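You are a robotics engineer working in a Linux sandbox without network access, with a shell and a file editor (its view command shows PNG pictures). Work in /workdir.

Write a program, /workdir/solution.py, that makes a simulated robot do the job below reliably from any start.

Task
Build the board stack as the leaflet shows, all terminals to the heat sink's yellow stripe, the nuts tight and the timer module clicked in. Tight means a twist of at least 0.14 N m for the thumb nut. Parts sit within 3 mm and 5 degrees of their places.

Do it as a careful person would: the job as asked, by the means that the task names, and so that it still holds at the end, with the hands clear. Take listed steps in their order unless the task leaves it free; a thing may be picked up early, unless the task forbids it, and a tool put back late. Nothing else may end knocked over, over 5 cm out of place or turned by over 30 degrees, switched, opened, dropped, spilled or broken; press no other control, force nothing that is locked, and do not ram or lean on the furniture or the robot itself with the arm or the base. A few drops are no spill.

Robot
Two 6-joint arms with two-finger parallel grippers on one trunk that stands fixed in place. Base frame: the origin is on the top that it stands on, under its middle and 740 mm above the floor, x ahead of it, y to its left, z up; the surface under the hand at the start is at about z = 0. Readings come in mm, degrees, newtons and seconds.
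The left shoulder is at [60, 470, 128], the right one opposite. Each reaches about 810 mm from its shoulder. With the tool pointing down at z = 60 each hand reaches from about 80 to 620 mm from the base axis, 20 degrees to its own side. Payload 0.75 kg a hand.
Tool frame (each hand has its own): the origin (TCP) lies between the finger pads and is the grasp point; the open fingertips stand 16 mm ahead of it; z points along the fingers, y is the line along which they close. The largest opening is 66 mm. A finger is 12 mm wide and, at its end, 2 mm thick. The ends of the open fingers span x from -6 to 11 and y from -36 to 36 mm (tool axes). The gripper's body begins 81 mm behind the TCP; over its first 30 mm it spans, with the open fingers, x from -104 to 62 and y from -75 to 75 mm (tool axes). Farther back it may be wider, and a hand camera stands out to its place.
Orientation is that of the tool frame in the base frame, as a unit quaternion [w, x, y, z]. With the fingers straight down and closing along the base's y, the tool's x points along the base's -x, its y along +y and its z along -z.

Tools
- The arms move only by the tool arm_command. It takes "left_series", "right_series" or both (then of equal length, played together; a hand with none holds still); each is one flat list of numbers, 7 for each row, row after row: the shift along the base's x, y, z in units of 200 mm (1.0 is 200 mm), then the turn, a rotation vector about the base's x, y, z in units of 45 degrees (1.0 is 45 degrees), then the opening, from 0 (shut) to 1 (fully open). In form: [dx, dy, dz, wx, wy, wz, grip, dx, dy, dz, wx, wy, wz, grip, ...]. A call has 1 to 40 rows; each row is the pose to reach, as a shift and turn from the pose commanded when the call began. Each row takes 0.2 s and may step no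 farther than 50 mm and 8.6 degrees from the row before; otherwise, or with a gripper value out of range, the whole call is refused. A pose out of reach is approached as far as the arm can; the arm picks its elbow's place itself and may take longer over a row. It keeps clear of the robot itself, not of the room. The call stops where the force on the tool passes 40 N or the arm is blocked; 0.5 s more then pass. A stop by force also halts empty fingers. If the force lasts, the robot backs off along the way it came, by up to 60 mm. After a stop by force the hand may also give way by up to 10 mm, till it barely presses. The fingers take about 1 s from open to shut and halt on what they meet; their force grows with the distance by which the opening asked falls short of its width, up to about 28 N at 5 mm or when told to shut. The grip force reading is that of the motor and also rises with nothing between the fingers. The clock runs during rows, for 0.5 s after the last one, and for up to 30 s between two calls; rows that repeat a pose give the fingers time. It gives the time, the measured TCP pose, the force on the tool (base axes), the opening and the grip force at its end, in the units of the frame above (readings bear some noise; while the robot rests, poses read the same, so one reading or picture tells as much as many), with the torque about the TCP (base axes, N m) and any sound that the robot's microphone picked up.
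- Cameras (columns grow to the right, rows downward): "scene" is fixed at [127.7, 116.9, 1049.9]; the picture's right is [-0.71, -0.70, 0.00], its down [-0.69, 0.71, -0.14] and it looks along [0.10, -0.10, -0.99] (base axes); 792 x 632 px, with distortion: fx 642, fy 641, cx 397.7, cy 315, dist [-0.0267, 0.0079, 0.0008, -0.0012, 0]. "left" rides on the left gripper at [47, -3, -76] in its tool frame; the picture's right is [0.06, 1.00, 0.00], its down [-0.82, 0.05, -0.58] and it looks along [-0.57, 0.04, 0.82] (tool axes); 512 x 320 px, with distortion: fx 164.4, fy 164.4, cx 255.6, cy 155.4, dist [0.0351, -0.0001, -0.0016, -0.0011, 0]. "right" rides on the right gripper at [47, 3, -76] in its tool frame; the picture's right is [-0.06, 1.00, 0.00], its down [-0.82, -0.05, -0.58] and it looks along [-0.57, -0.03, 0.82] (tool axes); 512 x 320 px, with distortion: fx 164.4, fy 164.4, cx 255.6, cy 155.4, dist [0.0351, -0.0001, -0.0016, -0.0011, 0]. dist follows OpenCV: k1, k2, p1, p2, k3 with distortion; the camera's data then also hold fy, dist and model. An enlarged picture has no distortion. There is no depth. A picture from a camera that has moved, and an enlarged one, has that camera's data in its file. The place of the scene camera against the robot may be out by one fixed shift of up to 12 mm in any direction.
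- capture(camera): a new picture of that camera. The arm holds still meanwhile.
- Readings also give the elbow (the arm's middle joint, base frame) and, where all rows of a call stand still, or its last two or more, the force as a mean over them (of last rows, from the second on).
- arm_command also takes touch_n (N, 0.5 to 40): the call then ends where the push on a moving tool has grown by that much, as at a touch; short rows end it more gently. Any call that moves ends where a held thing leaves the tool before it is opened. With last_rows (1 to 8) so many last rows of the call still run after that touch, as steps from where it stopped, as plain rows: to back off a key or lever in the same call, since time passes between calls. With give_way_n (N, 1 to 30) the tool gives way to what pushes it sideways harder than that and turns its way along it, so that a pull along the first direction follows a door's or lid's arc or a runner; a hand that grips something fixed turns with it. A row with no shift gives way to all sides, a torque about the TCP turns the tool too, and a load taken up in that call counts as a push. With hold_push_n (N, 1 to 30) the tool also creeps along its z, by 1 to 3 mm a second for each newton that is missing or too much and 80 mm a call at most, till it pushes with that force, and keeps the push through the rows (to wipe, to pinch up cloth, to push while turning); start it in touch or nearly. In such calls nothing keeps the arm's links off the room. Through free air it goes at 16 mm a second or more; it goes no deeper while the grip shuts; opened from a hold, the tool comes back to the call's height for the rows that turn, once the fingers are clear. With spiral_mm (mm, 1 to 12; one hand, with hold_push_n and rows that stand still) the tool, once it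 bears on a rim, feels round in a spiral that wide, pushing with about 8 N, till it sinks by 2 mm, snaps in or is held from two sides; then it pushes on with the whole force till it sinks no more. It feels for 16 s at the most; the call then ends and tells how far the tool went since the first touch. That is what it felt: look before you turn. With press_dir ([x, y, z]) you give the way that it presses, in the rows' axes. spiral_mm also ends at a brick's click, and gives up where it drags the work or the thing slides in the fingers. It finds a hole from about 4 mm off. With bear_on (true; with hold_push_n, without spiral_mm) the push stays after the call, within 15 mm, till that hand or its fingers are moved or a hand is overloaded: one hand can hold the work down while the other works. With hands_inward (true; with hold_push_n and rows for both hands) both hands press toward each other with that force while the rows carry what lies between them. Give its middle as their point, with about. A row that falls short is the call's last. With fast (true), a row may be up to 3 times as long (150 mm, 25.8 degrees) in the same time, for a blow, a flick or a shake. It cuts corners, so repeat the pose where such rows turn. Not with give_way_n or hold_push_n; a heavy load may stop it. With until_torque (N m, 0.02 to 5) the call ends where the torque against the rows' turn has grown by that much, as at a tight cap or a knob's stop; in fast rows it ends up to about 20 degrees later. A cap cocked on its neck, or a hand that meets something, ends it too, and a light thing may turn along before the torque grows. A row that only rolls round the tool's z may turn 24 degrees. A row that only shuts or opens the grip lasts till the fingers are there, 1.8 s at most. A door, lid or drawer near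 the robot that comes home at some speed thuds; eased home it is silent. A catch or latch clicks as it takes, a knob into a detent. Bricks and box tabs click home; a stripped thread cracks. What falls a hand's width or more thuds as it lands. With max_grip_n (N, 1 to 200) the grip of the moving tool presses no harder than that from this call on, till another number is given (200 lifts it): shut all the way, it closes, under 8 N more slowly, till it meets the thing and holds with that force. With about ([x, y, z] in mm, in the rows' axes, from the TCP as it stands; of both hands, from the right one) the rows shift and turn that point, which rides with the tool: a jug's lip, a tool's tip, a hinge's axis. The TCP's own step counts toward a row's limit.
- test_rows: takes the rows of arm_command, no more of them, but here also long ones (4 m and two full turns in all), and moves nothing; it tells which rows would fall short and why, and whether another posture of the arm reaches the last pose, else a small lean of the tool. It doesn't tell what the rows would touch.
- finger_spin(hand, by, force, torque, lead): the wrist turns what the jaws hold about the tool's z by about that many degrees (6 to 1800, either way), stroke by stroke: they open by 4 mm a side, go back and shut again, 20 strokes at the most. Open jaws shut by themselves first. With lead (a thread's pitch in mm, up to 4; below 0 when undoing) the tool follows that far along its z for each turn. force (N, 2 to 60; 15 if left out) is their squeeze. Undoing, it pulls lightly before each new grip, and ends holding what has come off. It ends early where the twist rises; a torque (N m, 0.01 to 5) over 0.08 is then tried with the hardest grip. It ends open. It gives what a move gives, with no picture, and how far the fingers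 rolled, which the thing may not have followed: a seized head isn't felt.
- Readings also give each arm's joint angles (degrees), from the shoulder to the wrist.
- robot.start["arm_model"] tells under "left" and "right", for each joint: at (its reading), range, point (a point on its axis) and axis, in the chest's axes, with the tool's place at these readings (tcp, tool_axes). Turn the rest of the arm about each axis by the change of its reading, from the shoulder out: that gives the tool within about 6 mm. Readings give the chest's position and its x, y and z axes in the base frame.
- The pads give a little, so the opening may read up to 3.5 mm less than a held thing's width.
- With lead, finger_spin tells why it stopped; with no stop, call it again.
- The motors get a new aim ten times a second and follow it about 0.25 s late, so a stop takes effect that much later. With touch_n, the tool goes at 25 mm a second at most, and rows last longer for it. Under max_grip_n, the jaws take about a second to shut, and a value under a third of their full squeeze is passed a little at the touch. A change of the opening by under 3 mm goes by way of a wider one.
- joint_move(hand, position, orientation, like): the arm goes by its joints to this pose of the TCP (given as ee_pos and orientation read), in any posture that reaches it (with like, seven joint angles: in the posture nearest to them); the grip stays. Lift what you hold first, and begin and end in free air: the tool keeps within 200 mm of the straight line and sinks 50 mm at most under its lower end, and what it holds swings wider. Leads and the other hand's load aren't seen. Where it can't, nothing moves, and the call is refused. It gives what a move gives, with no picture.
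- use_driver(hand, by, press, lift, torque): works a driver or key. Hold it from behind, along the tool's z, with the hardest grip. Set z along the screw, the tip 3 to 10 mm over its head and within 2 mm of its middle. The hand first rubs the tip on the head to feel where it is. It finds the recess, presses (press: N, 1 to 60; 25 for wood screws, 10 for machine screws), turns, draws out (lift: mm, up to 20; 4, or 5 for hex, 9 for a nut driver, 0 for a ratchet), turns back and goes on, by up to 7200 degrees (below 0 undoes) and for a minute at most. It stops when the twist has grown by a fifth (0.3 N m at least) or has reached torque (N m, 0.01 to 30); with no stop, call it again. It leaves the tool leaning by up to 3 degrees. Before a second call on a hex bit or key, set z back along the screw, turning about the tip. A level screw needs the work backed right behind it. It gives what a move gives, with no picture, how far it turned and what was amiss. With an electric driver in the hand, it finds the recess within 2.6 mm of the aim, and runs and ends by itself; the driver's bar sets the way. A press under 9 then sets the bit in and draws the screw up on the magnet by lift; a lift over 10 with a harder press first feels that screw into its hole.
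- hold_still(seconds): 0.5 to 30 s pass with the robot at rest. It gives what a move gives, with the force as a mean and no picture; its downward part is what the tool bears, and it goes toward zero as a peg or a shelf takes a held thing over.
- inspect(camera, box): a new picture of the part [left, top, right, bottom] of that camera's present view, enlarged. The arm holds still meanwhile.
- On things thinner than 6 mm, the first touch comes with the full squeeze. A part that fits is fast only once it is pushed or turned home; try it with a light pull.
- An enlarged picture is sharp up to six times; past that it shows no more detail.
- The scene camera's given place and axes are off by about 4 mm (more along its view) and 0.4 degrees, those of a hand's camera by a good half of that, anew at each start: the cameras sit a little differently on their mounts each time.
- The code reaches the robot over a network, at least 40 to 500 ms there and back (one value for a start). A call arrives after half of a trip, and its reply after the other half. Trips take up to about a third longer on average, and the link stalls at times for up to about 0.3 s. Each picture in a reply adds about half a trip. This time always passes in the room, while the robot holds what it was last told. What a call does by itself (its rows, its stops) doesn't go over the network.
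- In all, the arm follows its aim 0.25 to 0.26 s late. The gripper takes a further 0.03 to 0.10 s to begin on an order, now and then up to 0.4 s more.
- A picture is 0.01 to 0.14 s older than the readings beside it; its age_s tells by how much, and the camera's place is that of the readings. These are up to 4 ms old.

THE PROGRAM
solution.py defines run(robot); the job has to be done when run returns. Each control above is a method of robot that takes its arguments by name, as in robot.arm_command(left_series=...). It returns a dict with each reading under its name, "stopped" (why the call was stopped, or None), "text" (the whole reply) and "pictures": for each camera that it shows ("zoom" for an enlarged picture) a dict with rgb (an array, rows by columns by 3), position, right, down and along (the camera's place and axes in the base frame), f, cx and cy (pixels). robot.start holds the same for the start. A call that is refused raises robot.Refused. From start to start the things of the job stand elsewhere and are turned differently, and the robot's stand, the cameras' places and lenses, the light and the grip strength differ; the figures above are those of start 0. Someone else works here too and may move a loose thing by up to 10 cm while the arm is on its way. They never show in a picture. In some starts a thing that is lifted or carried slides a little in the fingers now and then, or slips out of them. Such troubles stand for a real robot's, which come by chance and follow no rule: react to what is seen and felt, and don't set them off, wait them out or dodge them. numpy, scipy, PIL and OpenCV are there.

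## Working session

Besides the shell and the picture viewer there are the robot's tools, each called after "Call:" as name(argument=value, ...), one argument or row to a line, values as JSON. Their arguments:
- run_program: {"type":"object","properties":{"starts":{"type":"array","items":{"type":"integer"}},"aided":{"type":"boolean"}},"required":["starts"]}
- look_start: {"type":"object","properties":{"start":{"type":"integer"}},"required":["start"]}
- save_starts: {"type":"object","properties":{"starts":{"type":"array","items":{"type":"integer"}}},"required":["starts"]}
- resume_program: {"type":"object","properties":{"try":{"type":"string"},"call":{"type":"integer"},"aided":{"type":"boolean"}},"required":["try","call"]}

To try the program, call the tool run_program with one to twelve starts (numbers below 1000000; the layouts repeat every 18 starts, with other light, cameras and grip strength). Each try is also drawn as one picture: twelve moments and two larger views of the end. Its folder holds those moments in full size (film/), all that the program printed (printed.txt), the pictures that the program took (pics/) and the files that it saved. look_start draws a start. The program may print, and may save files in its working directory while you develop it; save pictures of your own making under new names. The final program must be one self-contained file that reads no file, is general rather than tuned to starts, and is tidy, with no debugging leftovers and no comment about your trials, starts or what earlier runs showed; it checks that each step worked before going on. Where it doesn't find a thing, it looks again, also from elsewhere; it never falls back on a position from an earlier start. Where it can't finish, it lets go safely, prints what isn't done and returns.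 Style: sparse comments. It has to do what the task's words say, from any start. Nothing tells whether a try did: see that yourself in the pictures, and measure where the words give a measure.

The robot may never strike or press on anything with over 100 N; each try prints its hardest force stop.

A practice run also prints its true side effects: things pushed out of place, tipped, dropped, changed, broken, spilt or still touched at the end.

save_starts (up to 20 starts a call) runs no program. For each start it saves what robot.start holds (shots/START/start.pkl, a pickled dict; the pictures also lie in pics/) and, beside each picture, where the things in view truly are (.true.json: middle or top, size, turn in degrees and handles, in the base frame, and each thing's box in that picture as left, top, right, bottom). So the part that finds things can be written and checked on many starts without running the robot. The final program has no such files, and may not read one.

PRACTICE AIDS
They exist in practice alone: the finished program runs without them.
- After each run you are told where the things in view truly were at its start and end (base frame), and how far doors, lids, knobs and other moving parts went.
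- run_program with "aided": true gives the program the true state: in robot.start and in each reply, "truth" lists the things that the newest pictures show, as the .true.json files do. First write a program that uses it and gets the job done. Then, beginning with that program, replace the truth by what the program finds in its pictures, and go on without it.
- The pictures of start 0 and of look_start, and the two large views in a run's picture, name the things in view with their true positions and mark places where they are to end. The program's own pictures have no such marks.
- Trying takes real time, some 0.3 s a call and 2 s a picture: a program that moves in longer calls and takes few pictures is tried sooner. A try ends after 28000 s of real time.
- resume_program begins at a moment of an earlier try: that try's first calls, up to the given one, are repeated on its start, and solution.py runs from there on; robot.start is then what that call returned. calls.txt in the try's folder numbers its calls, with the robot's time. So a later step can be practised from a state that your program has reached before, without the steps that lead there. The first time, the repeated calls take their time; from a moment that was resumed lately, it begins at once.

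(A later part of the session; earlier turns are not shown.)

```bash
cd /workdir; cat src/45_arm.py
```

```text
class Calibration:
    """Where the tool truly is at given joint readings: an offset at each joint, one at the
    arm's stand and one at the tool, learnt from sightings of the heat sink."""

    SPREAD = np.r_[np.radians([1, 0.5, 0.5, 3, 3, 2]), 14, 14, 3, np.radians([0.5] * 3), 1, 1, 2, np.radians([0.5] * 3)]
    NOISE = np.r_[[0.3] * 3, np.radians([0.1] * 3)]

    def __init__(self, chain):
        self.chain, self.x, self.sightings = chain, np.zeros(18), []
        self.stand, self.tip = self.ends(self.x)

    def ends(self, x):
        return nudged(pose(self.chain.shoulder), x[6:12]) @ pose(-self.chain.shoulder), nudged(pose(), x[12:])

    def tool(self, q, x=None):
        stand, tip = (self.stand, self.tip) if x is None else self.ends(x)
        return stand @ self.chain.tool(q + (self.x if x is None else x)[:6]) @ tip

    def angles(self, T):
        return self.chain.angles(inv(self.stand) @ T @ inv(self.tip)) - self.x[:6]

    def learn(self, q, fit, sink):
        believed = self.tool(q)
        lever = np.eye(6)
        lever[:3, 3:] = np.cross(np.eye(3), believed[:3, 3] - fit.T[:3, 3]).T
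        weight = np.linalg.inv(lever @ np.linalg.solve(fit.info, lever.T) + np.diag(self.NOISE ** 2))
        slope = np.array([offset(self.tool(q, self.x + d), believed) for d in np.diag(self.SPREAD) / 100]).T * 100
        self.sightings.append((q, sink @ inv(fit.T) @ believed, slope, weight))
        for step in range(3):
            A, b = np.eye(18), -self.x / self.SPREAD
            for at, T, J, W in self.sightings:
                miss = offset(T, self.tool(at))
                W = W / (1 + miss @ W @ miss / 40 * (step > 0))
                A, b = A + J.T @ W @ J, b + J.T @ W @ miss
            self.x = self.x + np.linalg.solve(A, b) * self.SPREAD
            self.stand, self.tip = self.ends(self.x)


class Arm:
    """One arm with its camera. Poses are true ones; the joints' sag and friction are allowed for."""

    FRICTION = np.radians([0.22, 1.2, 0.6, 0.25, 0.35, 0.3])
    SHAKE = np.outer(np.linspace(2.0, 0.6, 8) * (-1) ** np.arange(1, 9), FRICTION * [1, 1, -1, 1, 1, 1])

    def __init__(self, robot, hand):
        self.robot, self.hand = robot, hand
        self.chain = Chain(robot.start, hand)
        self.model = Calibration(self.chain)
        self.opening, self.held, self.table, self.sounds = FULL_OPENING, None, None, []
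        self.note(robot.start)
        self.sent = self.command(self.q)
        self.stated_mount = self.mount = inv(self.chain.tool(self.q)) @ camera_pose(robot.start["pictures"][hand])
        self.lens = straightened(robot.start["pictures"][hand])
        self.slack, self.unsure = 0.75 * self.FRICTION, 0.6

    @property
    def T(self):
        return self.model.tool(self.q)

    def note(self, reply):
        w, x, y, z = reply[self.hand + "_orientation"]
        self.q = self.chain.angles(pose(reply[self.hand + "_ee_pos"], Rotation.from_quat([x, y, z, w]).as_matrix()))
        self.gap, self.torque, self.reply = reply[self.hand + "_finger_gap"], reply[self.hand + "_ft_torque"][2], reply
        self.sounds.append(reply.get("heard"))

    def zone_gap(self, X):
        """How far the points lie outside the zone round this arm's stand, which the robot keeps clear."""
        core = np.abs(X - self.chain.shoulder * (1, 1, 0)) - (21, 21, 52)
        return norm(np.maximum(core, 0), axis=-1) - 93

    def zone_room(self, T):
        if self.zone_gap(T[:3, 3]) > 200:
            return 99
        balls = gripper_balls(FULL_OPENING)[2:]
        return (self.zone_gap(apply(self.chain.tool(self.model.angles(T)), balls[:, :3])) - balls[:, 3]).min()

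    def strain(self, T):
        """How awkward the pose is for the arm; infinite out of reach."""
        q = self.model.angles(T)
        _, _, elbow, twist, wrist, roll = np.degrees(q)
        if self.chain.room(q) < 6 or abs(roll) > 163 or elbow < 22 or wrist < 15 or abs(twist) > 100:
            return np.inf
        excess = np.array([(58 - elbow) / 12, (40 - wrist) / 12, (wrist - 102) / 12, abs(twist) / 70,
                           (18 - self.zone_room(T)) / 4.5])
        return np.square(np.maximum(excess, 0)).sum()

    def within_reach(self, T):
        """T, drawn towards the shoulder where the arm would be stretched, or away where it would be cramped."""
        inward = unit((self.chain.shoulder - T[:3, 3]) * (1, 1, 0))
        for _ in range(60):
            _, _, elbow, _, wrist, _ = np.degrees(self.model.angles(T))
            if elbow < 32:
                T = shifted(T, 4 * inward)
            elif self.zone_room(T) < 10:
                T = shifted(T, -4 * inward)
            elif wrist > 120:
                T = shifted(T, -4 * inward - 2 * EZ)
            else:
                break
        return T

    def command(self, q):
        """The pose to ask for, so that the arm sags to these angles."""
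        upper, fore = np.sin([q[1], q[1] + q[2]]) * (1.27 if self.held and self.held.kind.is_board else 1)
        return self.chain.tool(q - np.radians([0, 0.37 * upper + 0.85 * fore, 0.55 * fore, 0, 0, 0]))

    def play(self, qs, opening=None, **options):
        """Sends the joint angles as rows; tells why the call stopped, if it did."""
        openings = np.broadcast_to(self.opening if opening is None else opening, len(qs))
        rows, last = [], np.zeros(6)
        for q, gap in zip(qs, openings):
            x = offset(self.command(q), self.sent)
            if norm(x[3:] - last[3:]) > np.pi:
                x[3:] -= 2 * np.pi * unit(x[3:])
            parts = max(norm(x[:3] - last[:3]) / 49, norm(x[3:] - last[3:]) / 0.148) / (3 if options.get("fast") else 1)
            rows += [np.r_[row, gap] for row in np.linspace(last, x, int(parts) + 2)[1:]]
            last = x
        if len(rows) > 40:
            raise Trouble("the arm is too far from where it should be")
        return self.send(rows, **options)

    def send(self, rows, **options):
        series = np.array(rows) / [*[200] * 3, *[np.pi / 4] * 3, FULL_OPENING]
        self.note(self.robot.arm_command(**{self.hand + "_series": series.ravel().tolist()}, **options))
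        self.opening = rows[-1][6]
        self.sent = nudged(self.sent, rows[-1][:6])
        stopped = self.reply["stopped"] or next((key for key in self.reply if "out of reach" in key), None)
        if stopped or "hold_push_n" in options:
            self.sent, self.unsure = self.command(self.q), 1.5
        if self.held and (self.gap < min(self.held.kind.widths) - 6 or "left the tool" in str(stopped)):
            part, self.held = self.held, None
            raise Slip(part.kind)
        return stopped

    def anchor(self, expected):
        """Corrects the pose believed to be commanded, as the joints rest off the expected angles."""
        trust = 1 if np.abs(self.q - expected).max() > np.radians(2.5) else self.unsure / (1 + self.unsure)
        self.sent = self.chain.tool(self.chain.angles(self.sent) + trust * (self.q - expected))
        self.unsure = trust + 0.015

    def arrive(self, goal):
        """After a stop, the next move through free air tells roughly what pose is commanded."""
        if self.unsure > 1:
            off = self.q - self.model.angles(goal)
            self.sent = self.chain.tool(self.chain.angles(self.sent) + off - np.clip(off, -self.FRICTION / 2, self.FRICTION / 2))
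            self.unsure = 1

    def leading(self, qs):
        """The angles moved ahead, each joint's way, by the play that friction gives it."""
        steps = np.diff([self.q, *qs], axis=0)
        lead, out = np.zeros(6), []
        for q, step in zip(qs, steps):
            lead = np.clip(lead + step / np.radians(0.06), -1, 1)
            out.append(q + lead * self.slack)
        return out

    def line(self, goal, step):
        x = offset(goal, self.T)
        n = int(max(norm(x[:3]), 200 * norm(x[3:])) / step) + 1
        return [self.model.angles(nudged(self.T, x * k)) for k in np.linspace(0, 1, min(n, 30) + 1)[1:]]

    def glide(self, goal, step=15, opening=None, **options):
        """Goes straight to goal, by step mm a row."""
        qs = self.leading(self.line(goal, step))
        return self.play([*qs, qs[-1]], opening, **options)

    def descend(self, goal):
        """Glides down through free air from a settled pose, and learns the joints' play from where it ends."""
        q = self.model.angles(goal)
        way = np.sign(q - self.q) * (np.abs(q - self.q) > np.radians(0.4))
        self.glide(goal, 8)
        self.slack = np.clip(self.slack - 0.2 * way * (self.q - q), 0.3 * self.FRICTION, 1.3 * self.FRICTION)

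    def settle(self, goal, miss=lambda: 0, tries=4):
        """Shakes the friction out of the joints till the tool rests at goal, with miss() under 1."""
        q = self.model.angles(goal)
        for _ in range(tries):
            if self.play([*self.line(goal, 30)[:-1], *(q + self.SHAKE), q]):
                raise Trouble("the arm was stopped on its way")
            self.anchor(q)
            if miss() < 1:
                break
            self.unsure += 0.1

    def miss(self, goal, within, axes=None):
        """How far the tool is from goal, as a share of what is allowed along each of its axes."""
        return norm(offset(self.T, goal)[:3] @ (goal[:3, :3] if axes is None else axes) / within)

    def reach(self, goal, within):
        """Settles at goal unless the tool is near enough; tells the miss."""
        if self.miss(goal, within) > 1:
            self.settle(goal, lambda: self.miss(goal, within))
        return self.miss(goal, within)

    def line_up(self, goal, within):
        """Settles at goal before a descent, which will not mend a miss across the arm's plane."""
        self.settle(goal, lambda: self.miss(goal, (4, within, 10), rot(EZ * self.q[0])))

    def grip(self, opening):
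        self.send([np.r_[np.zeros(6), opening]])

    def bear_down(self, push, rows, **options):
        self.send([np.r_[np.zeros(6), self.opening]] * rows, hold_push_n=push, **options)

    def seek(self, push, width):
        """Bears down and feels round for the way in, then pushes on till the part sinks no more."""
        self.bear_down(push, 5, spiral_mm=width, press_dir=[0, 0, -1])

    def spin(self, by):
        """Turns the held part about the line from the wrist through it."""
        hand = self.chain.length[2] * self.sent[:3, 2]
        axis = unit(hand + self.sent[:3, :3] @ apply(self.model.tip, self.held.p))
        self.send([np.r_[turn(axis, a) @ hand - hand, axis * np.radians(a), self.opening]
                   for a in np.linspace(0, by, int(abs(by) / 20) + 2)[1:]], fast=True)

    def wait(self, seconds):
        self.note(self.robot.hold_still(seconds=seconds))

    def bend(self):
        """Gets a straight elbow bent the right way, which rows cannot be relied on to do."""
        change = np.array([0, -32, 50, 0, -18, 0])
        for attempt in range(12):
            if self.q[2] > np.radians(14):
                return
            if attempt:
                self.play([self.q], fast=True)
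            goal = self.command(self.q + np.radians(change))
            like = self.reply[self.hand + "_joint angles"] + np.insert(change, 2, 0)
            quaternion = np.roll(Rotation.from_matrix(goal[:3, :3]).as_quat(), 1)
            self.note(self.robot.joint_move(hand=self.hand, position=goal[:3, 3].tolist(),
                                            orientation=quaternion.tolist(), like=like.tolist()))
            self.sent, self.unsure = goal, 0.6
        raise Trouble("the elbow will not bend")

    def blockers(self):
        hidden = [(fingers_shape(self.gap), self.T, 0.3)]
        return hidden + ([(self.held.kind.shape, self.T @ self.held.T, 2)] if self.held else [])

    def look(self, points, blockers=()):
        """An enlarged view that takes in the points."""
        uv = View.pixels(self.lens, self.T @ self.mount, points)
        size = np.array(self.lens["rgb"].shape[1::-1])
        low, high = np.clip(uv.min(0), 0, size), np.clip(uv.max(0), 0, size)
        span = size * np.clip(((high - low) / size).max(), 1 / 6, 1)
        corner = np.clip((low + high - span) / 2, 0, size - span)
        reply = self.robot.inspect(camera=self.hand, box=[int(v) for v in (*corner, *(corner + span))])
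        picture = reply["pictures"]["zoom"]
        self.sounds.append(reply.get("heard"))
        self.q = self.chain.angles(camera_pose(picture) @ inv(self.stated_mount))
        return View(picture, self.T @ self.mount, [*self.blockers(), *blockers])

    def find_fingers(self):
        """Corrects the camera's place on the hand by where it sees the fingertips."""
        shape = fingertips_shape(self.gap)
        view = self.look(apply(self.T, around(FINGERTIP, (12, self.gap / 2 + 16, 8))))
        view.blockers = []
        starts = [view.slide(shape, shifted(self.T, d * view.T[:3, 2]), 7) for d in (0, -4, 4, -8, 8, -12, 12)]
        fits = [Fit([view], shape, self.T, (8, 8, 8, 0.02, 0.02, 1), 2, T, view.T[:3, :3]) for T in starts]
        fit = max(fits, key=lambda f: f.share)
        if fit.share > 0.65:
            self.mount = inv(fit.T) @ view.T
        return fit.share > 0.8


class Wrench:
    """The fingers round a thumb nut, turning about its stud in strokes that keep off the board's fittings."""

    REACH, LOOSE, LIGHT, FIRM = 45, 26.0, 17.5, 13.0

    def __init__(self, arm, seat, flip):
        self.arm, self.axis = arm, seat @ pose(4 * EZ, turn(EZ, flip) @ DOWN)
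        # The tool leans so that the wrist lies on the stud's axis: shoulder and elbow then stand still.
        pads, wrist = np.array([3.2, 0, 13]), apply(inv(arm.model.tip), -arm.chain.length[2] * EZ)
        self.hold = pose(R=swing(unit(pads - wrist), EZ)) @ pose(-pads)

    def at(self, degrees):
        return self.axis @ pose(R=turn(EZ, degrees)) @ self.hold

    def sweep(self, plan, **options):
        """Goes by rows of angle and opening; tells why the call stopped, if it did."""
        angles, openings = zip(*plan)
        stopped = self.arm.play([self.arm.model.angles(self.at(a)) for a in angles], openings, fast=True, **options)
        if self.arm.gap < min(openings[-1], self.LIGHT) + 0.7:
            raise Trouble("the fingers lost the thumb nut")
        return stopped

    def engage(self):
        self.arm.settle(shifted(self.at(self.REACH), 20 * EZ))
        self.arm.descend(self.at(self.REACH))
        self.arm.settle(self.at(self.REACH))

    def recentre(self):
        """Sets the fingers anew if they have wandered; tells the angle at which they stand."""
        now = np.clip(heading((inv(self.axis) @ self.arm.T)[:3, 0]), -self.REACH, self.REACH)
        if self.arm.miss(self.at(now), (2.4, 2.4, 3)) > 1:
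            self.arm.grip(self.LOOSE + 4)
            self.arm.reach(self.at(now), (1.3, 1.3, 2.2))
        return now

    def run_down(self, turns):
        """Spins the nut with a light grip, stopping well short of so many turns."""
        back = np.linspace(self.REACH, -self.REACH, 5)
        for _ in range(int((turns - 1.2) / 0.9)):
            self.recentre()
            if self.sweep(4 * ([(a, self.LOOSE) for a in back] + [(a, self.LIGHT) for a in -back])):
                break

    def take_hold(self, degrees, opening):
        self.sweep([(a, self.LOOSE) for a in np.linspace(self.recentre(), degrees, 5)[[0, 0, 1, 2, 3, 4]]] + [(degrees, opening)])

    def twist(self):
        """Turns the nut with the firmest grip; gives the twist that it took, less the wrist's friction."""
        self.take_hold(-36, 0)
        readings = [0]
        for a in range(-32, 29, 4):
            self.sweep([(a, 0)])
            readings.append(self.arm.torque)
            taken = np.mean(sorted(readings)[-2:]) - 0.03
            if taken > 1.7 * TIGHT or self.arm.miss(self.at(a), (3.5, 3.5, 5)) > 1:
                break
        return taken

    def make_tight(self):
        twists = 0
        for _ in range(24):
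            self.take_hold(-self.REACH, self.FIRM)
            stroke = [(a, self.FIRM) for a in np.linspace(-self.REACH, self.REACH, 7)[1:]]
            if self.sweep(stroke, until_torque=0.09) or self.arm.torque > 0.12:
                if self.twist() > TIGHT:
                    return True
                twists += 1
                if twists == 6:
                    break
        return False
```

```bash
cd /workdir; cat src/50_world.py; cat dev/hooks.py dev/exp1.py dev/l.sh
```

```text
# ---------------------------------------------------------------- the workplace

class World:
    """What is known of the table: the fixed things, the stack so far and the loose parts."""

    def __init__(self, sink, shoulders):
        self.sink, self.stack, self.leaflet = sink, Shape(), None
        self.stands, self.base = stands_shape(shoulders), pose()
        self.parts, self.mistakes = [], []
        self.bare = np.zeros(len(TABLE), bool)

    def fixed(self):
        """Shapes with their poses and the distance to keep from them."""
        return [(SINK, self.sink, 2), (self.stack, self.sink, 2), (LEAFLET, self.leaflet, 14),
                (self.stands, self.base, 12), (WALL, self.sink, 25)]

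    def possible(self, view, X):
        """Whether something seen at these points can be a loose part."""
        hidden = [shape.hides(apply(inv(T), X), apply(inv(T), view.T[:3, 3]), 0) for shape, T, _ in self.fixed()]
        return self.open_table(X) & ~np.any(hidden, 0)

    def on_bench(self, X):
        return (np.abs(apply(inv(self.sink), X)[..., :2]) + 25 < BENCH_HALF).all(-1)

    def open_table(self, X):
        back, aside, _ = apply(inv(self.leaflet), X).T
        return self.on_bench(X) & ((back < -12) | (np.abs(aside) > 212 + back / 5))

    def take_in(self, colours):
        """Brings the loose parts up to date with a view; gives those that it shows."""
        view, shown = colours.view, []
        bare = colours.share(colours.bare, TABLE)
        self.bare = np.where(np.isnan(bare), self.bare, bare == 1)
        for new in colours.parts(lambda X: self.possible(view, X)):
            same = [p for p in self.parts if p.kind is new.kind and p not in shown]
            apart = [norm(view.at_height(view.project(new.p), p.p[2]) - p.p) for p in same]
            if same and min(apart) < (45 if new.kind.is_board else 18):
                old = same[np.argmin(apart)]
                if not old.fitted or min(apart) > (16 if new.kind.is_board else 6):
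                    old.T, old.fitted = new.T, False
                new = old
            elif not any(p.kind.widths > new.kind.widths and p.hides(new.p, view) for p in self.parts):
                self.parts.append(new)
            else:
                continue
            shown.append(new)
        self.parts = [p for p in self.parts if p.fitted or p in shown or not any(other.covers(p) for other in shown)]
        return shown

    def landing(self, view, p):
        """Where the view's line of sight to the table at p first comes down on something."""
        X = np.array([view.at_height(view.project(p), z) for z in range(120, 0, -3)])
        things = [f[:2] for f in self.fixed()[:2]] + [(part.kind.shape, part.T) for part in self.parts if part.kind.is_board]
        touches = np.any([shape.depth(apply(inv(T), X)) < 1.5 for shape, T in things], 0)
        return X[touches.argmax()] if touches.any() else p

    def doubt(self, part):
        wrong = sum(kind is part.kind and norm((p - part.p)[:2]) < 15 for kind, p in self.mistakes)
        return 6 * part.tries + (0 if part.fitted else 1 + 20 * wrong)

    def gaps(self, tool, balls, but=None):
        """How far the tool's balls are from each thing nearby, with the distance wanted."""
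        balls = np.c_[apply(tool, balls[:, :3]), balls[:, 3]]
        near = [p for p in self.parts if p is not but
                and (norm(balls[:, :3] - p.p, axis=1) - balls[:, 3]).min() < p.kind.radius + 20]
        things = self.fixed() + [(p.kind.shape, p.T, 5) for p in near]
        gaps = [((shape.depth(apply(inv(T), balls[:, :3])) - balls[:, 3]).min(), wanted) for shape, T, wanted in things]
        bulky = balls[:, 3] > 12
        return np.array(gaps + [((balls[bulky, 2] - balls[bulky, 3]).min(), 22)])

    def crowding(self, T, gap, but=None):
        """A cost for the gripper being near other things."""
        have, wanted = self.gaps(T, gripper_balls(round(gap)), but).T
        return (6 * np.clip(1 - have / wanted, 0, 1) ** 2 + 6 * np.maximum(-have, 0)).sum()

    def headroom(self, X):
        """How far these points must rise to clear the studs, if they are over the heat sink."""
        over = SINK.depth(apply(inv(self.sink), X * (1, 1, 0))) < 5
        return STUD_TOP + 20 - X[:, 2].min() if over.any() else 0

    def hover(self, arm, T):
        """The nearest pose at or over T that is in reach and has room for the open fingers."""
        for rise in range(0, 120, 10):
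            over = arm.within_reach(shifted(T, rise * EZ))
            if self.gaps(over, gripper_balls(FULL_OPENING))[:, 0].min() > 12:
                return over
        return arm.within_reach(T)

    def route(self, arm, goal):
        """Joint angles along an arc to goal that keeps clear of everything known, and the room at each."""
        balls = gripper_balls(round(arm.gap))
        if arm.held:
            balls = np.vstack([balls, np.c_[apply(arm.held.T, arm.held.kind.hull), np.zeros(len(arm.held.kind.hull))]])

        def room(T):
            X = apply(T, balls[:, :3])
            return np.array([self.gaps(T, balls)[:, 0].min(), X[:, 2].min(), min(arm.zone_room(T), arm.zone_gap(X[2:]).min())])

        start, q = arm.T, arm.model.angles(goal)
        distance = norm(goal[:3, 3] - start[:3, 3])
        length = max(distance, 230 * np.abs(q - arm.q).max())
        s = np.linspace(0, 1, int(length / 22) + 4)
        swung = np.array([arm.model.tool(arm.q + k * (q - arm.q)) for k in s])
        growth = distance * np.array([0.3, 1.0, 0.3])
        needed = np.minimum((22, 64, 30), np.minimum(room(start) + np.outer(s, growth), room(goal) + np.outer(1 - s, growth)) - 2)
        line = start[:3, 3] + np.outer(s, goal[:3, 3] - start[:3, 3])
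        inward = unit((arm.chain.shoulder - line) * (1, 1, 0))
        best = -np.inf, None, None
        least_rise = min(norm((goal - start)[:2, 3]) / 4, 35) * (line[:, 2].min() < 180)
        bulges = itertools.product(least_rise + np.array([0, 30, 70, 120]), (0, 40, 100, 180, -30, -70), (0, 50, 110))
        for rise, pull, ahead in sorted(bulges, key=norm):
            X = line if pull >= 0 else swung[:, :3, 3]
            X = X + (rise * EZ + (pull if pull >= 0 else pull + 30) * inward + ahead * EX) * np.sqrt(4 * s * (1 - s))[:, None]
            path = [pose(p, T[:3, :3]) for p, T in zip(X, swung)]
            qs = np.array([arm.model.angles(T) for T in path])
            if np.abs(np.diff(qs, axis=0)).max() > 0.8 or qs[1:, 2].min() < 0.3:
                continue
            if min(map(arm.chain.room, qs)) < min(3, arm.chain.room(arm.q), arm.chain.room(q)) - 0.5:
                continue
            rooms = np.array([room(T) for T in path])
            spare = (rooms - needed).min()
            if spare > best[0]:
                best = spare, qs, rooms[:, 0]
            if spare >= 0:
                break
        if best[0] < -14:
            raise Trouble("there is no free way for the arm")
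        return best[1:]

    def free_spots(self, reach):
        """Places on the table with nothing within reach mm."""
        columns = len(np.unique(TABLE[:, 0]))
        bare = cv2.medianBlur(self.bare.reshape(-1, columns).astype(np.uint8), 3)
        clear = cv2.distanceTransform(np.pad(bare, 1), cv2.DIST_L2, 3)[1:-1, 1:-1] * CELL > reach
        X = TABLE.reshape(-1, columns, 3)[::4, ::4][clear[::4, ::4]]
        for shape, T in [f[:2] for f in self.fixed()] + [(p.kind.shape, p.T) for p in self.parts]:
            X = X[shape.depth(apply(inv(T), X)) > reach]
        return X[X[:, 0] > 20]


def grasp(kind, T, spin, lean):
    """The tool's pose on a part at T: spun about the part's axis, leaning about the line of closing."""
    R = T[:3, :3] @ turn(EZ, spin) @ turn(EY, lean) @ DOWN
    pads = FINGERTIP - (0.8, 0, 5)
    point = kind.grip * (1, 1, np.cos(np.radians(lean))) if kind is SPACER else kind.grip
    point = point + kind.is_board * 0.06 * abs(lean) * EZ
    tool = pose(apply(T, point) - R @ pads, R)
    floor = apply(T, kind.hull)[:, 2].min() + 2
    return shifted(tool, EZ * max(floor - apply(tool, around(FINGERTIP, (5, 0, 0)))[:, 2].min(), 0))


def at_rest(kind, T):
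    """The pose nearest to T in which a part rests on the table."""
    R = T[:3, :3]
    if kind.is_round and abs(R[2, 2]) < 0.7:
        R = swing(R[:, 2], unit(R[:, 2] * (1, 1, 0))) @ R
    else:
        up = R[:, 2 if kind.is_board else np.abs(R[2]).argmax()]
        R = swing(up * np.sign(up[2]), EZ) @ R
    return pose((*T[:2, 3], -(kind.hull @ R[2]).min()), R)


def equivalent_poses(kind, T):
    """The poses that a part at T cannot be told from; a round part lying down gets a level y axis."""
    if kind.is_round and abs(T[2, 2]) < 0.8:
        y = unit(np.cross(EZ, T[:3, 2]))
        T = pose(T[:3, 3], np.c_[np.cross(y, T[:3, 2]), y, T[:3, 2]])
    return [T, T @ pose(R=turn(EY, 180))] if kind is SPACER else [T]


class Move:
    """A way to carry a part: the arm and its tool's pose at either end."""

    def __init__(self, cost=np.inf, arm=None, pick=None, put=None, width=0, stopover=False):
        self.cost, self.arm, self.pick, self.put, self.width, self.stopover = cost, arm, pick, put, width, stopover

    def __lt__(self, other):
        return self.cost < other.cost


class Planner:
    def __init__(self, world, arms):
        self.world, self.arms = world, arms

    def awkwardness(self, arm, tool, rise, gap, but=None):
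        """A cost for working with the tool at this pose, and so far above it."""
        high = shifted(tool, rise * EZ)
        cost = max(arm.strain(tool), arm.strain(high))
        if cost < np.inf:
            cost += self.world.crowding(tool, gap, but) + self.world.crowding(high, gap, but) / 2
        return cost

    def holds(self, arm, part, T, lean, rise):
        """For each spin with which the arm can hold the part at T and lift it by rise: cost, spin, tool pose."""
        kind, found = part.kind, []
        gap = min(kind.widths[1] + kind.room, FULL_OPENING)
        for spin in kind.spins:
            tool = grasp(kind, T, spin, lean)
            if tool[2, 2] < -0.4 and abs(tool[2, 1]) < (0.2 if kind.is_round else 0.5):
                found.append((self.awkwardness(arm, tool, rise, gap, part), spin, tool))
        return [hold for hold in found if hold[0] < np.inf]

    def direct(self, part, T, goal, clutter=lambda tool, gap: 0):
        """The best way to bring the part from T to goal in one grasp."""
        kind, best = part.kind, Move()
        on_stack = goal[2, 3] > SINK_TOP
        rise = max(STUD_TOP + kind.foot - goal[2, 3], 6) + 8 if on_stack else 20
        tilts = [angle(P[:3, 2], EZ) for P in (T, goal)]
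        middle = 45 * round(sum(min(t, 180 - t) if kind is SPACER else t for t in tilts) / 90)
        leans = [middle + d for d in ((0, 10, -10, 20, -20) if middle else (0, 10, 20, 30))]
        if kind is NUT and on_stack:
            leans = [0]
        for lean, sign, arm in itertools.product(leans, (1, -1), self.arms):
            base = ((lean - middle) / 16) ** 2
            if kind is SPACER:  # seen end on, its tilt in the fingers cannot be measured
                base += (max(22 - angle(turn(EY, sign * lean) @ DOWN @ (arm.mount[:3, 3] - FINGERTIP), EZ), 0) / 6) ** 2
            if base + 1 >= best.cost or (lean, sign) == (0, -1):
                continue
            picks = [hold for P in equivalent_poses(kind, T) for hold in self.holds(arm, part, P, sign * lean, 30)]
            puts = self.holds(arm, part, goal, sign * lean, rise) if picks else []
            rolls = [arm.chain.limits[5, 0] if kind is NUT and on_stack else arm.model.angles(tool)[5] for _, _, tool in puts]
            for first, spin, pick in picks:
                width, roll = kind.width(turn(EZ, spin)[:, 1]), arm.model.angles(pick)[5]
                first += base + clutter(pick, width + kind.room) + 0.4 * abs(roll - arm.q[5])
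                for (second, end_spin, put), end_roll in zip(puts, rolls):
                    cost = first + second + 0.3 * abs(end_roll - roll)
                    if cost < best.cost and (kind.is_round or spin == end_spin):
                        best = Move(cost, arm, pick, put, width)
        return best

    def handy_spots(self, kind, giver, taker):
        """A few free spots where one arm can lay a part down and the other, or the same, can take it."""
        spots = self.world.free_spots(kind.radius + 24)
        there, back = (norm((spots - arm.chain.shoulder)[:, :2], axis=1) for arm in (giver, taker))
        cost = (np.maximum(there - 480, 0) / 70) ** 2 + (np.maximum(np.abs(back - 410) - 50, 0) / 40) ** 2
        cost += (norm(spots - self.world.sink[:3, 3], axis=1) / 450) ** 6
        for shape, T, _ in self.world.fixed():
            cost += (np.maximum(110 - shape.depth(apply(inv(T), spots + 20 * EZ)), 0) / 50) ** 2
        for _ in range(3):
            if np.isfinite(cost).any():
                spot = spots[cost.argmin()]
                cost[norm(spots - spot, axis=1) < 70] = np.inf
                yield spot

    def stopovers(self, part, goal):
        """Poses on the table that bring the part nearer to its goal, or more upright."""
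        kind = part.kind
        if part.T[2, 2] < -0.7 and kind is not SPACER:
            R, yaws = turn(EY, 90), range(0, 360, 30)
        else:
            R, yaws = np.eye(3), [0] if kind.is_round else range(0, 360, 45)
        giver, taker = (min(self.arms, key=lambda arm: norm(arm.chain.shoulder - p)) for p in (part.p, goal[:3, 3]))
        return [at_rest(kind, pose(spot, turn(EZ, yaw) @ R)) for spot in self.handy_spots(kind, giver, taker) for yaw in yaws]

    def by_the_ends(self, part, clutter):
        """The best way to take a part that has rolled against something by its ends, and lay it in the open."""
        kind, best = part.kind, Move()
        across, width = pose(part.p - 3 * EZ, turn(EZ, heading(part.T[:3, 2]) + 90)), kind.foot + kind.top
        for arm in self.arms:
            spots = list(self.handy_spots(kind, arm, arm))
            for spin, lean in itertools.product((0, 180), range(-30, 31, 10)):
                pick, gap = grasp(kind, across, spin, lean), width + kind.room
                cost = 25 + (lean / 16) ** 2 + self.awkwardness(arm, pick, 30, gap, part) + clutter(pick, gap)
                for spot, yaw in itertools.product(spots, range(0, 360, 60)) if cost < best.cost else ():
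                    put = pose(spot, turn(EZ, yaw)) @ shifted(pick, -part.p * (1, 1, 0))
                    best = min(best, Move(cost + self.awkwardness(arm, put, 20, gap), arm, pick, put, width, True))
        return best

    def refuge(self, arm):
        """The handiest pose in which to lay the held part down again."""
        part = arm.held
        rests = [at_rest(part.kind, pose(spot, turn(EZ, yaw) @ (arm.T @ part.T)[:3, :3]))
                 for spot in self.handy_spots(part.kind, arm, arm) for yaw in range(0, 360, 30)]
        return min([part.home, *rests], key=lambda T: self.awkwardness(arm, T @ inv(part.T), 30, arm.gap + 14)
                   + 0.4 * abs(arm.model.angles(T @ inv(part.T))[5] - arm.q[5]) + 3 * (T is part.home))

    def best(self, part, goal, clutter):
        best = self.direct(part, part.T, goal, clutter)
        for stop in self.stopovers(part, goal) if best.cost > 16 else ():
            move = self.direct(part, part.T, stop, clutter)
            if move.cost + 10 < best.cost:
                onward = goal if stop[2, 2] > 0.7 else pose((*stop[:2, 3], part.kind.foot))
                move.cost += 10 + self.direct(part, stop, onward).cost
                move.stopover = True
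                best = min(best, move)
        if best.cost > 25 and part.kind.is_round and abs(part.T[2, 2]) < 0.3:
            best = min(best, self.by_the_ends(part, clutter))
        if not best.arm:
            raise Trouble(f"the {part.kind.name} is out of reach")
        return best



# ================================================================ DEV ONLY
import pickle, time, os
np.set_printoptions(precision=2, suppress=True, linewidth=220)
LOG = []
CLOCK = [0.0]
LINES = []
def say(*a):
    LINES.append(f"{CLOCK[0]:6.1f} c{len(LOG)-1} " + " ".join(f"{x:.2f}" if isinstance(x, float) else str(x) for x in a))
def deg(x): return np.r_[x[:3], np.degrees(x[3:])]
class Spy:
    def __init__(s, robot):
        s.robot, s.start, s.Refused = robot, robot.start, robot.Refused
        LOG.append(('start', {}, robot.start))
    def __getattr__(s, name):
        def call(**k):
            if CLOCK[0] > 2300 and not hasattr(Spy, 'late'):
                Spy.late = True
                raise Lost('dev time limit')
            r = getattr(s.robot, name)(**k)
            LOG.append((name, k, r))
            if 't' in r: CLOCK[0] = r['t']
            if r.get('stopped'): say('STOPPED', name, r['stopped'])
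            if any('out of reach' in key for key in r): say('STOPPED short', [v for key, v in r.items() if 'out of reach' in key])
            for l in r['text'].split('\n'):
                if l.startswith(('sound', 'heard')): say('SOUND', l)
            return r
        return call
VIEWS = []
def wrap_method(cls, name, after):
    if not hasattr(cls, name): return
    old = getattr(cls, name)
    def new(self, *a, **k):
        r = old(self, *a, **k)
        after(self, r, *a, **k)
        return r
    setattr(cls, name, new)
def _looked(arm, view, *a, **k):
    view.call = len(LOG) - 1
    VIEWS.append(dict(call=view.call, hand=arm.hand, T=view.T, tool=arm.T, gap=arm.gap, table=arm.table, held=arm.held and (arm.held.kind.name, arm.held.T.copy()), q=arm.q))
wrap_method(Arm, 'look', _looked)
wrap_method(Calibration, 'learn', lambda m, r, q, fit, sink: say('sink', fit.share, fit.count, 'off', deg(offset(fit.T, sink)), 'res', deg(offset(m.sightings[-1][1], m.tool(q)))))
wrap_method(Arm, 'find_fingers', lambda a, r: say('fingers', a.hand, r, a.mount[:3, 3] - a.stated_mount[:3, 3]))
wrap_method(Arm, 'settle', lambda a, r, goal, *x, **k: say('  settle', deg(offset(a.T, goal)).round(1), 'elbow', int(np.degrees(a.q[2]))))
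wrap_method(Arm, 'glide', lambda a, r, goal, *x, **k: say('  glide', deg(offset(a.T, goal)).round(1), 'F', a.reply[a.hand + '_ft_force'], 'gap', a.gap))
wrap_method(Job, 'move', lambda j, r, arm, goal, *x, **k: say('  move', arm.hand, goal[:3, 3].round(), deg(offset(arm.T, goal))))
def finish(job):
    state = dict(arms=[(a.model.x, a.model.sightings, a.mount, a.table) for a in job.arms], sink=job.world and job.world.sink, leaflet=job.world and job.world.leaflet)
    pickle.dump((LOG, VIEWS, state), open('log.pkl', 'wb'))
    open('say.txt', 'w').write('\n'.join(LINES) + '\n')
def tr(r):
    return ' '.join(f"{t['name'][:3]}{t['centre']}t{t.get('tilt')}" for t in r.get('truth', []))
def near_truth(p):
    for n, k, r in LOG[::-1][:3]:
        th = r.get('truth') or []
        if th:
            t = min(th, key=lambda t: norm(np.array(t['centre']) - p))
            return f"TRUTH {t['name']} {t['centre']} yaw {t['yaw']} tilt {t.get('tilt')}"
    return ''
def P(T): return f"{T[:3, 3].round(1)} yaw {heading(T[:3, 0]):.1f} tilt {angle(T[:3, 2], EZ):.1f}"
FITS = []
LASTFIT = []
def shares():
    s = ' '.join(LASTFIT); LASTFIT.clear(); return s
_refit, _fit_part = refit, fit_part
def refit(view, kind, T, *a, **k):
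    f = _refit(view, kind, T, *a, **k)
    FITS.append((getattr(view, 'call', 0), kind.name, f.T, f.share))
    LASTFIT.append(f'{f.share:.2f}/{f.count}')
    return f
def fit_part(c, kind, T, *a, **k):
    f = _fit_part(c, kind, T, *a, **k)
    FITS.append((getattr(c.view, 'call', 0), kind.name, f.T if f else T, f.share if f else 0))
    say('  fit_part', kind.name, *((f.share, f.count, P(f.T)) if f else ('NONE', P(T))), near_truth(T[:3, 3]))
    return f
wrap_method(Job, 'plan', lambda j, m, part, *a: say('  plan', part.kind.name, part.p.round(), m.arm.hand, float(m.cost), 'stopover' * m.stopover, 'leans', int(angle(m.pick[:3, 2], -EZ)), int(angle(m.put[:3, 2], -EZ)), m.put[:3, 3].round()))
wrap_method(Arm, 'grip', lambda a, r, g, *x, **k: say('  grip', float(g), '->', a.gap, a.reply[a.hand + '_gripper_force']))
wrap_method(Job, 'prepare', lambda j, r: say('PREPARED', P(j.world.sink), 'leaflet', P(j.world.leaflet), *[f'{p.kind.name[:3]}{p.p[:2].round()}' for p in j.world.parts]))
wrap_method(World, 'take_in', lambda w, r, c: say('  saw', *[f'{p.kind.name[:3]}{p.p[:2].round()}' for p in r]))
wrap_method(Job, 'scene_view', lambda j, r: say('SCENE'))
wrap_method(Job, 'pinpoint', lambda j, r, arm, kind, goal: say('  pinpoint', deg(offset(r, goal))))
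wrap_method(Job, 'check_hold', lambda j, r, arm: say('  held', arm.held.p, 'tilt', angle(arm.held.T[:3, 2], -EZ), 'z', float((arm.T @ arm.held.T)[2, 3]), shares()[:40]))
wrap_method(Job, 'confirm', lambda j, r, arm, kind, goal, *a: say('  confirmed', deg(offset(r, goal)), shares()))
wrap_method(Job, 'examine', lambda j, r, arm, part, *a: say('  examined', P(part.T), shares(), near_truth(part.p)))
wrap_method(Arm, 'bend', lambda a, r: say('BEND', np.degrees(a.q)))
wrap_method(Arm, 'spin', lambda a, r, plan, **k: say('  roll', a.T[:3, 3], 'Tz', a.reply[a.hand + '_ft_torque'][2], 'gap', a.gap, near_truth(a.T[:3, 3] - 10 * EZ)))
_twist = Wrench.twist
def twist(w):
    arm = w.arm; n = len(LOG); r = _twist(w)
    say('  twist', float(r), [x[2][arm.hand + '_ft_torque'][2] for x in LOG[n:]], LOG[-2][2][arm.hand + '_gripper_force'], LOG[-2][2][arm.hand + '_finger_gap'])
    return r
Wrench.twist = twist
wrap_method(Wrench, 'sweep', lambda w, r, plan, **k: len(plan) > 3 and say('  sweep', len(plan), (inv(w.arm.T) @ w.axis)[:3, 3].round(1), int(heading((inv(w.axis) @ w.arm.T)[:3, 0])), 'Tz', w.arm.torque, 'gap', w.arm.gap, near_truth(w.arm.T[:3, 3] - 10 * EZ)))
_recover = Job.recover
def recover(self, trouble, *a, **k):
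    say('TROUBLE', repr(trouble), shares())
    return _recover(self, trouble, *a, **k)
Job.recover = recover
KINDS = {k.name: k for k in (TAN, GREEN, BLUE, SPACER, NUT, TIMER)}
SNAPS = {}
def snapshot(job):
    w = job.world
    return pickle.dumps(dict(arms=[(a.model.x, a.model.sightings, a.mount, a.stated_mount, a.table, a.sent, a.opening, {k: v for k, v in a.lens.items() if k != 'rgb'}, a.chain.__dict__) for a in job.arms], sink=w.sink, leaflet=w.leaflet, base=w.base, bare=np.packbits(w.bare),
        parts=[(p.kind.name, p.T, p.fitted) for p in w.parts], busy=job.busy and job.busy.hand))
_install = Job.install
def install(self, kind, at):
    n = list(steps()).index((kind, at))
    SNAPS[n] = (len(LOG) - 1, snapshot(self))
    say('STEP', n, kind.name, at)
    _install(self, kind, at)
    say('DONE', n, kind.name)
Job.install = install
def finish(job):
    state = dict(arms=[(a.model.x, a.model.sightings, a.mount, a.table) for a in job.arms], sink=job.world and job.world.sink, leaflet=job.world and job.world.leaflet, fits=FITS, snaps=SNAPS)
    pickle.dump((LOG, VIEWS, state), open('log.pkl', 'wb'))
    open('say.txt', 'w').write('\n'.join(LINES) + '\n')
wrap_method(Colours, 'newcomers', lambda c, r, before, kind: say('  newcomers', kind.name, *[p[:2].round() for p in r]))
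def run(robot):
    import traceback
    resumed = 'restore' in globals()
    job = restore(Spy(robot)) if resumed else Job(Spy(robot))
    todo = list(steps())[STEP if resumed else 0:][:globals().get('COUNT', 16)]
    try:
        try:
            if not resumed: job.prepare()
            while todo:
                job.install(*todo[0])
                del todo[0]
                if CLOCK[0] > 2400: raise Lost('dev time limit')
        except (Trouble, Lost) as e:
            say('FAILED', repr(e)); print('FAILED', repr(e), len(todo))
        job.withdraw(not todo)
    except Exception as e:
        say(traceback.format_exc()[-1200:])
        print(repr(e))
    finally:
        finish(job)
#!/bin/bash
# l.sh RUN c0 c1 [width]
awk -v a=$2 -v b=$3 '{c=substr($2,2)+0} c>=a && c<=b' /workdir/runs/$1/say.txt | sed -E 's/ +/ /g; s/\[ /[/g; s/arm_command stopped //' | cut -c1-${4:-130}
```

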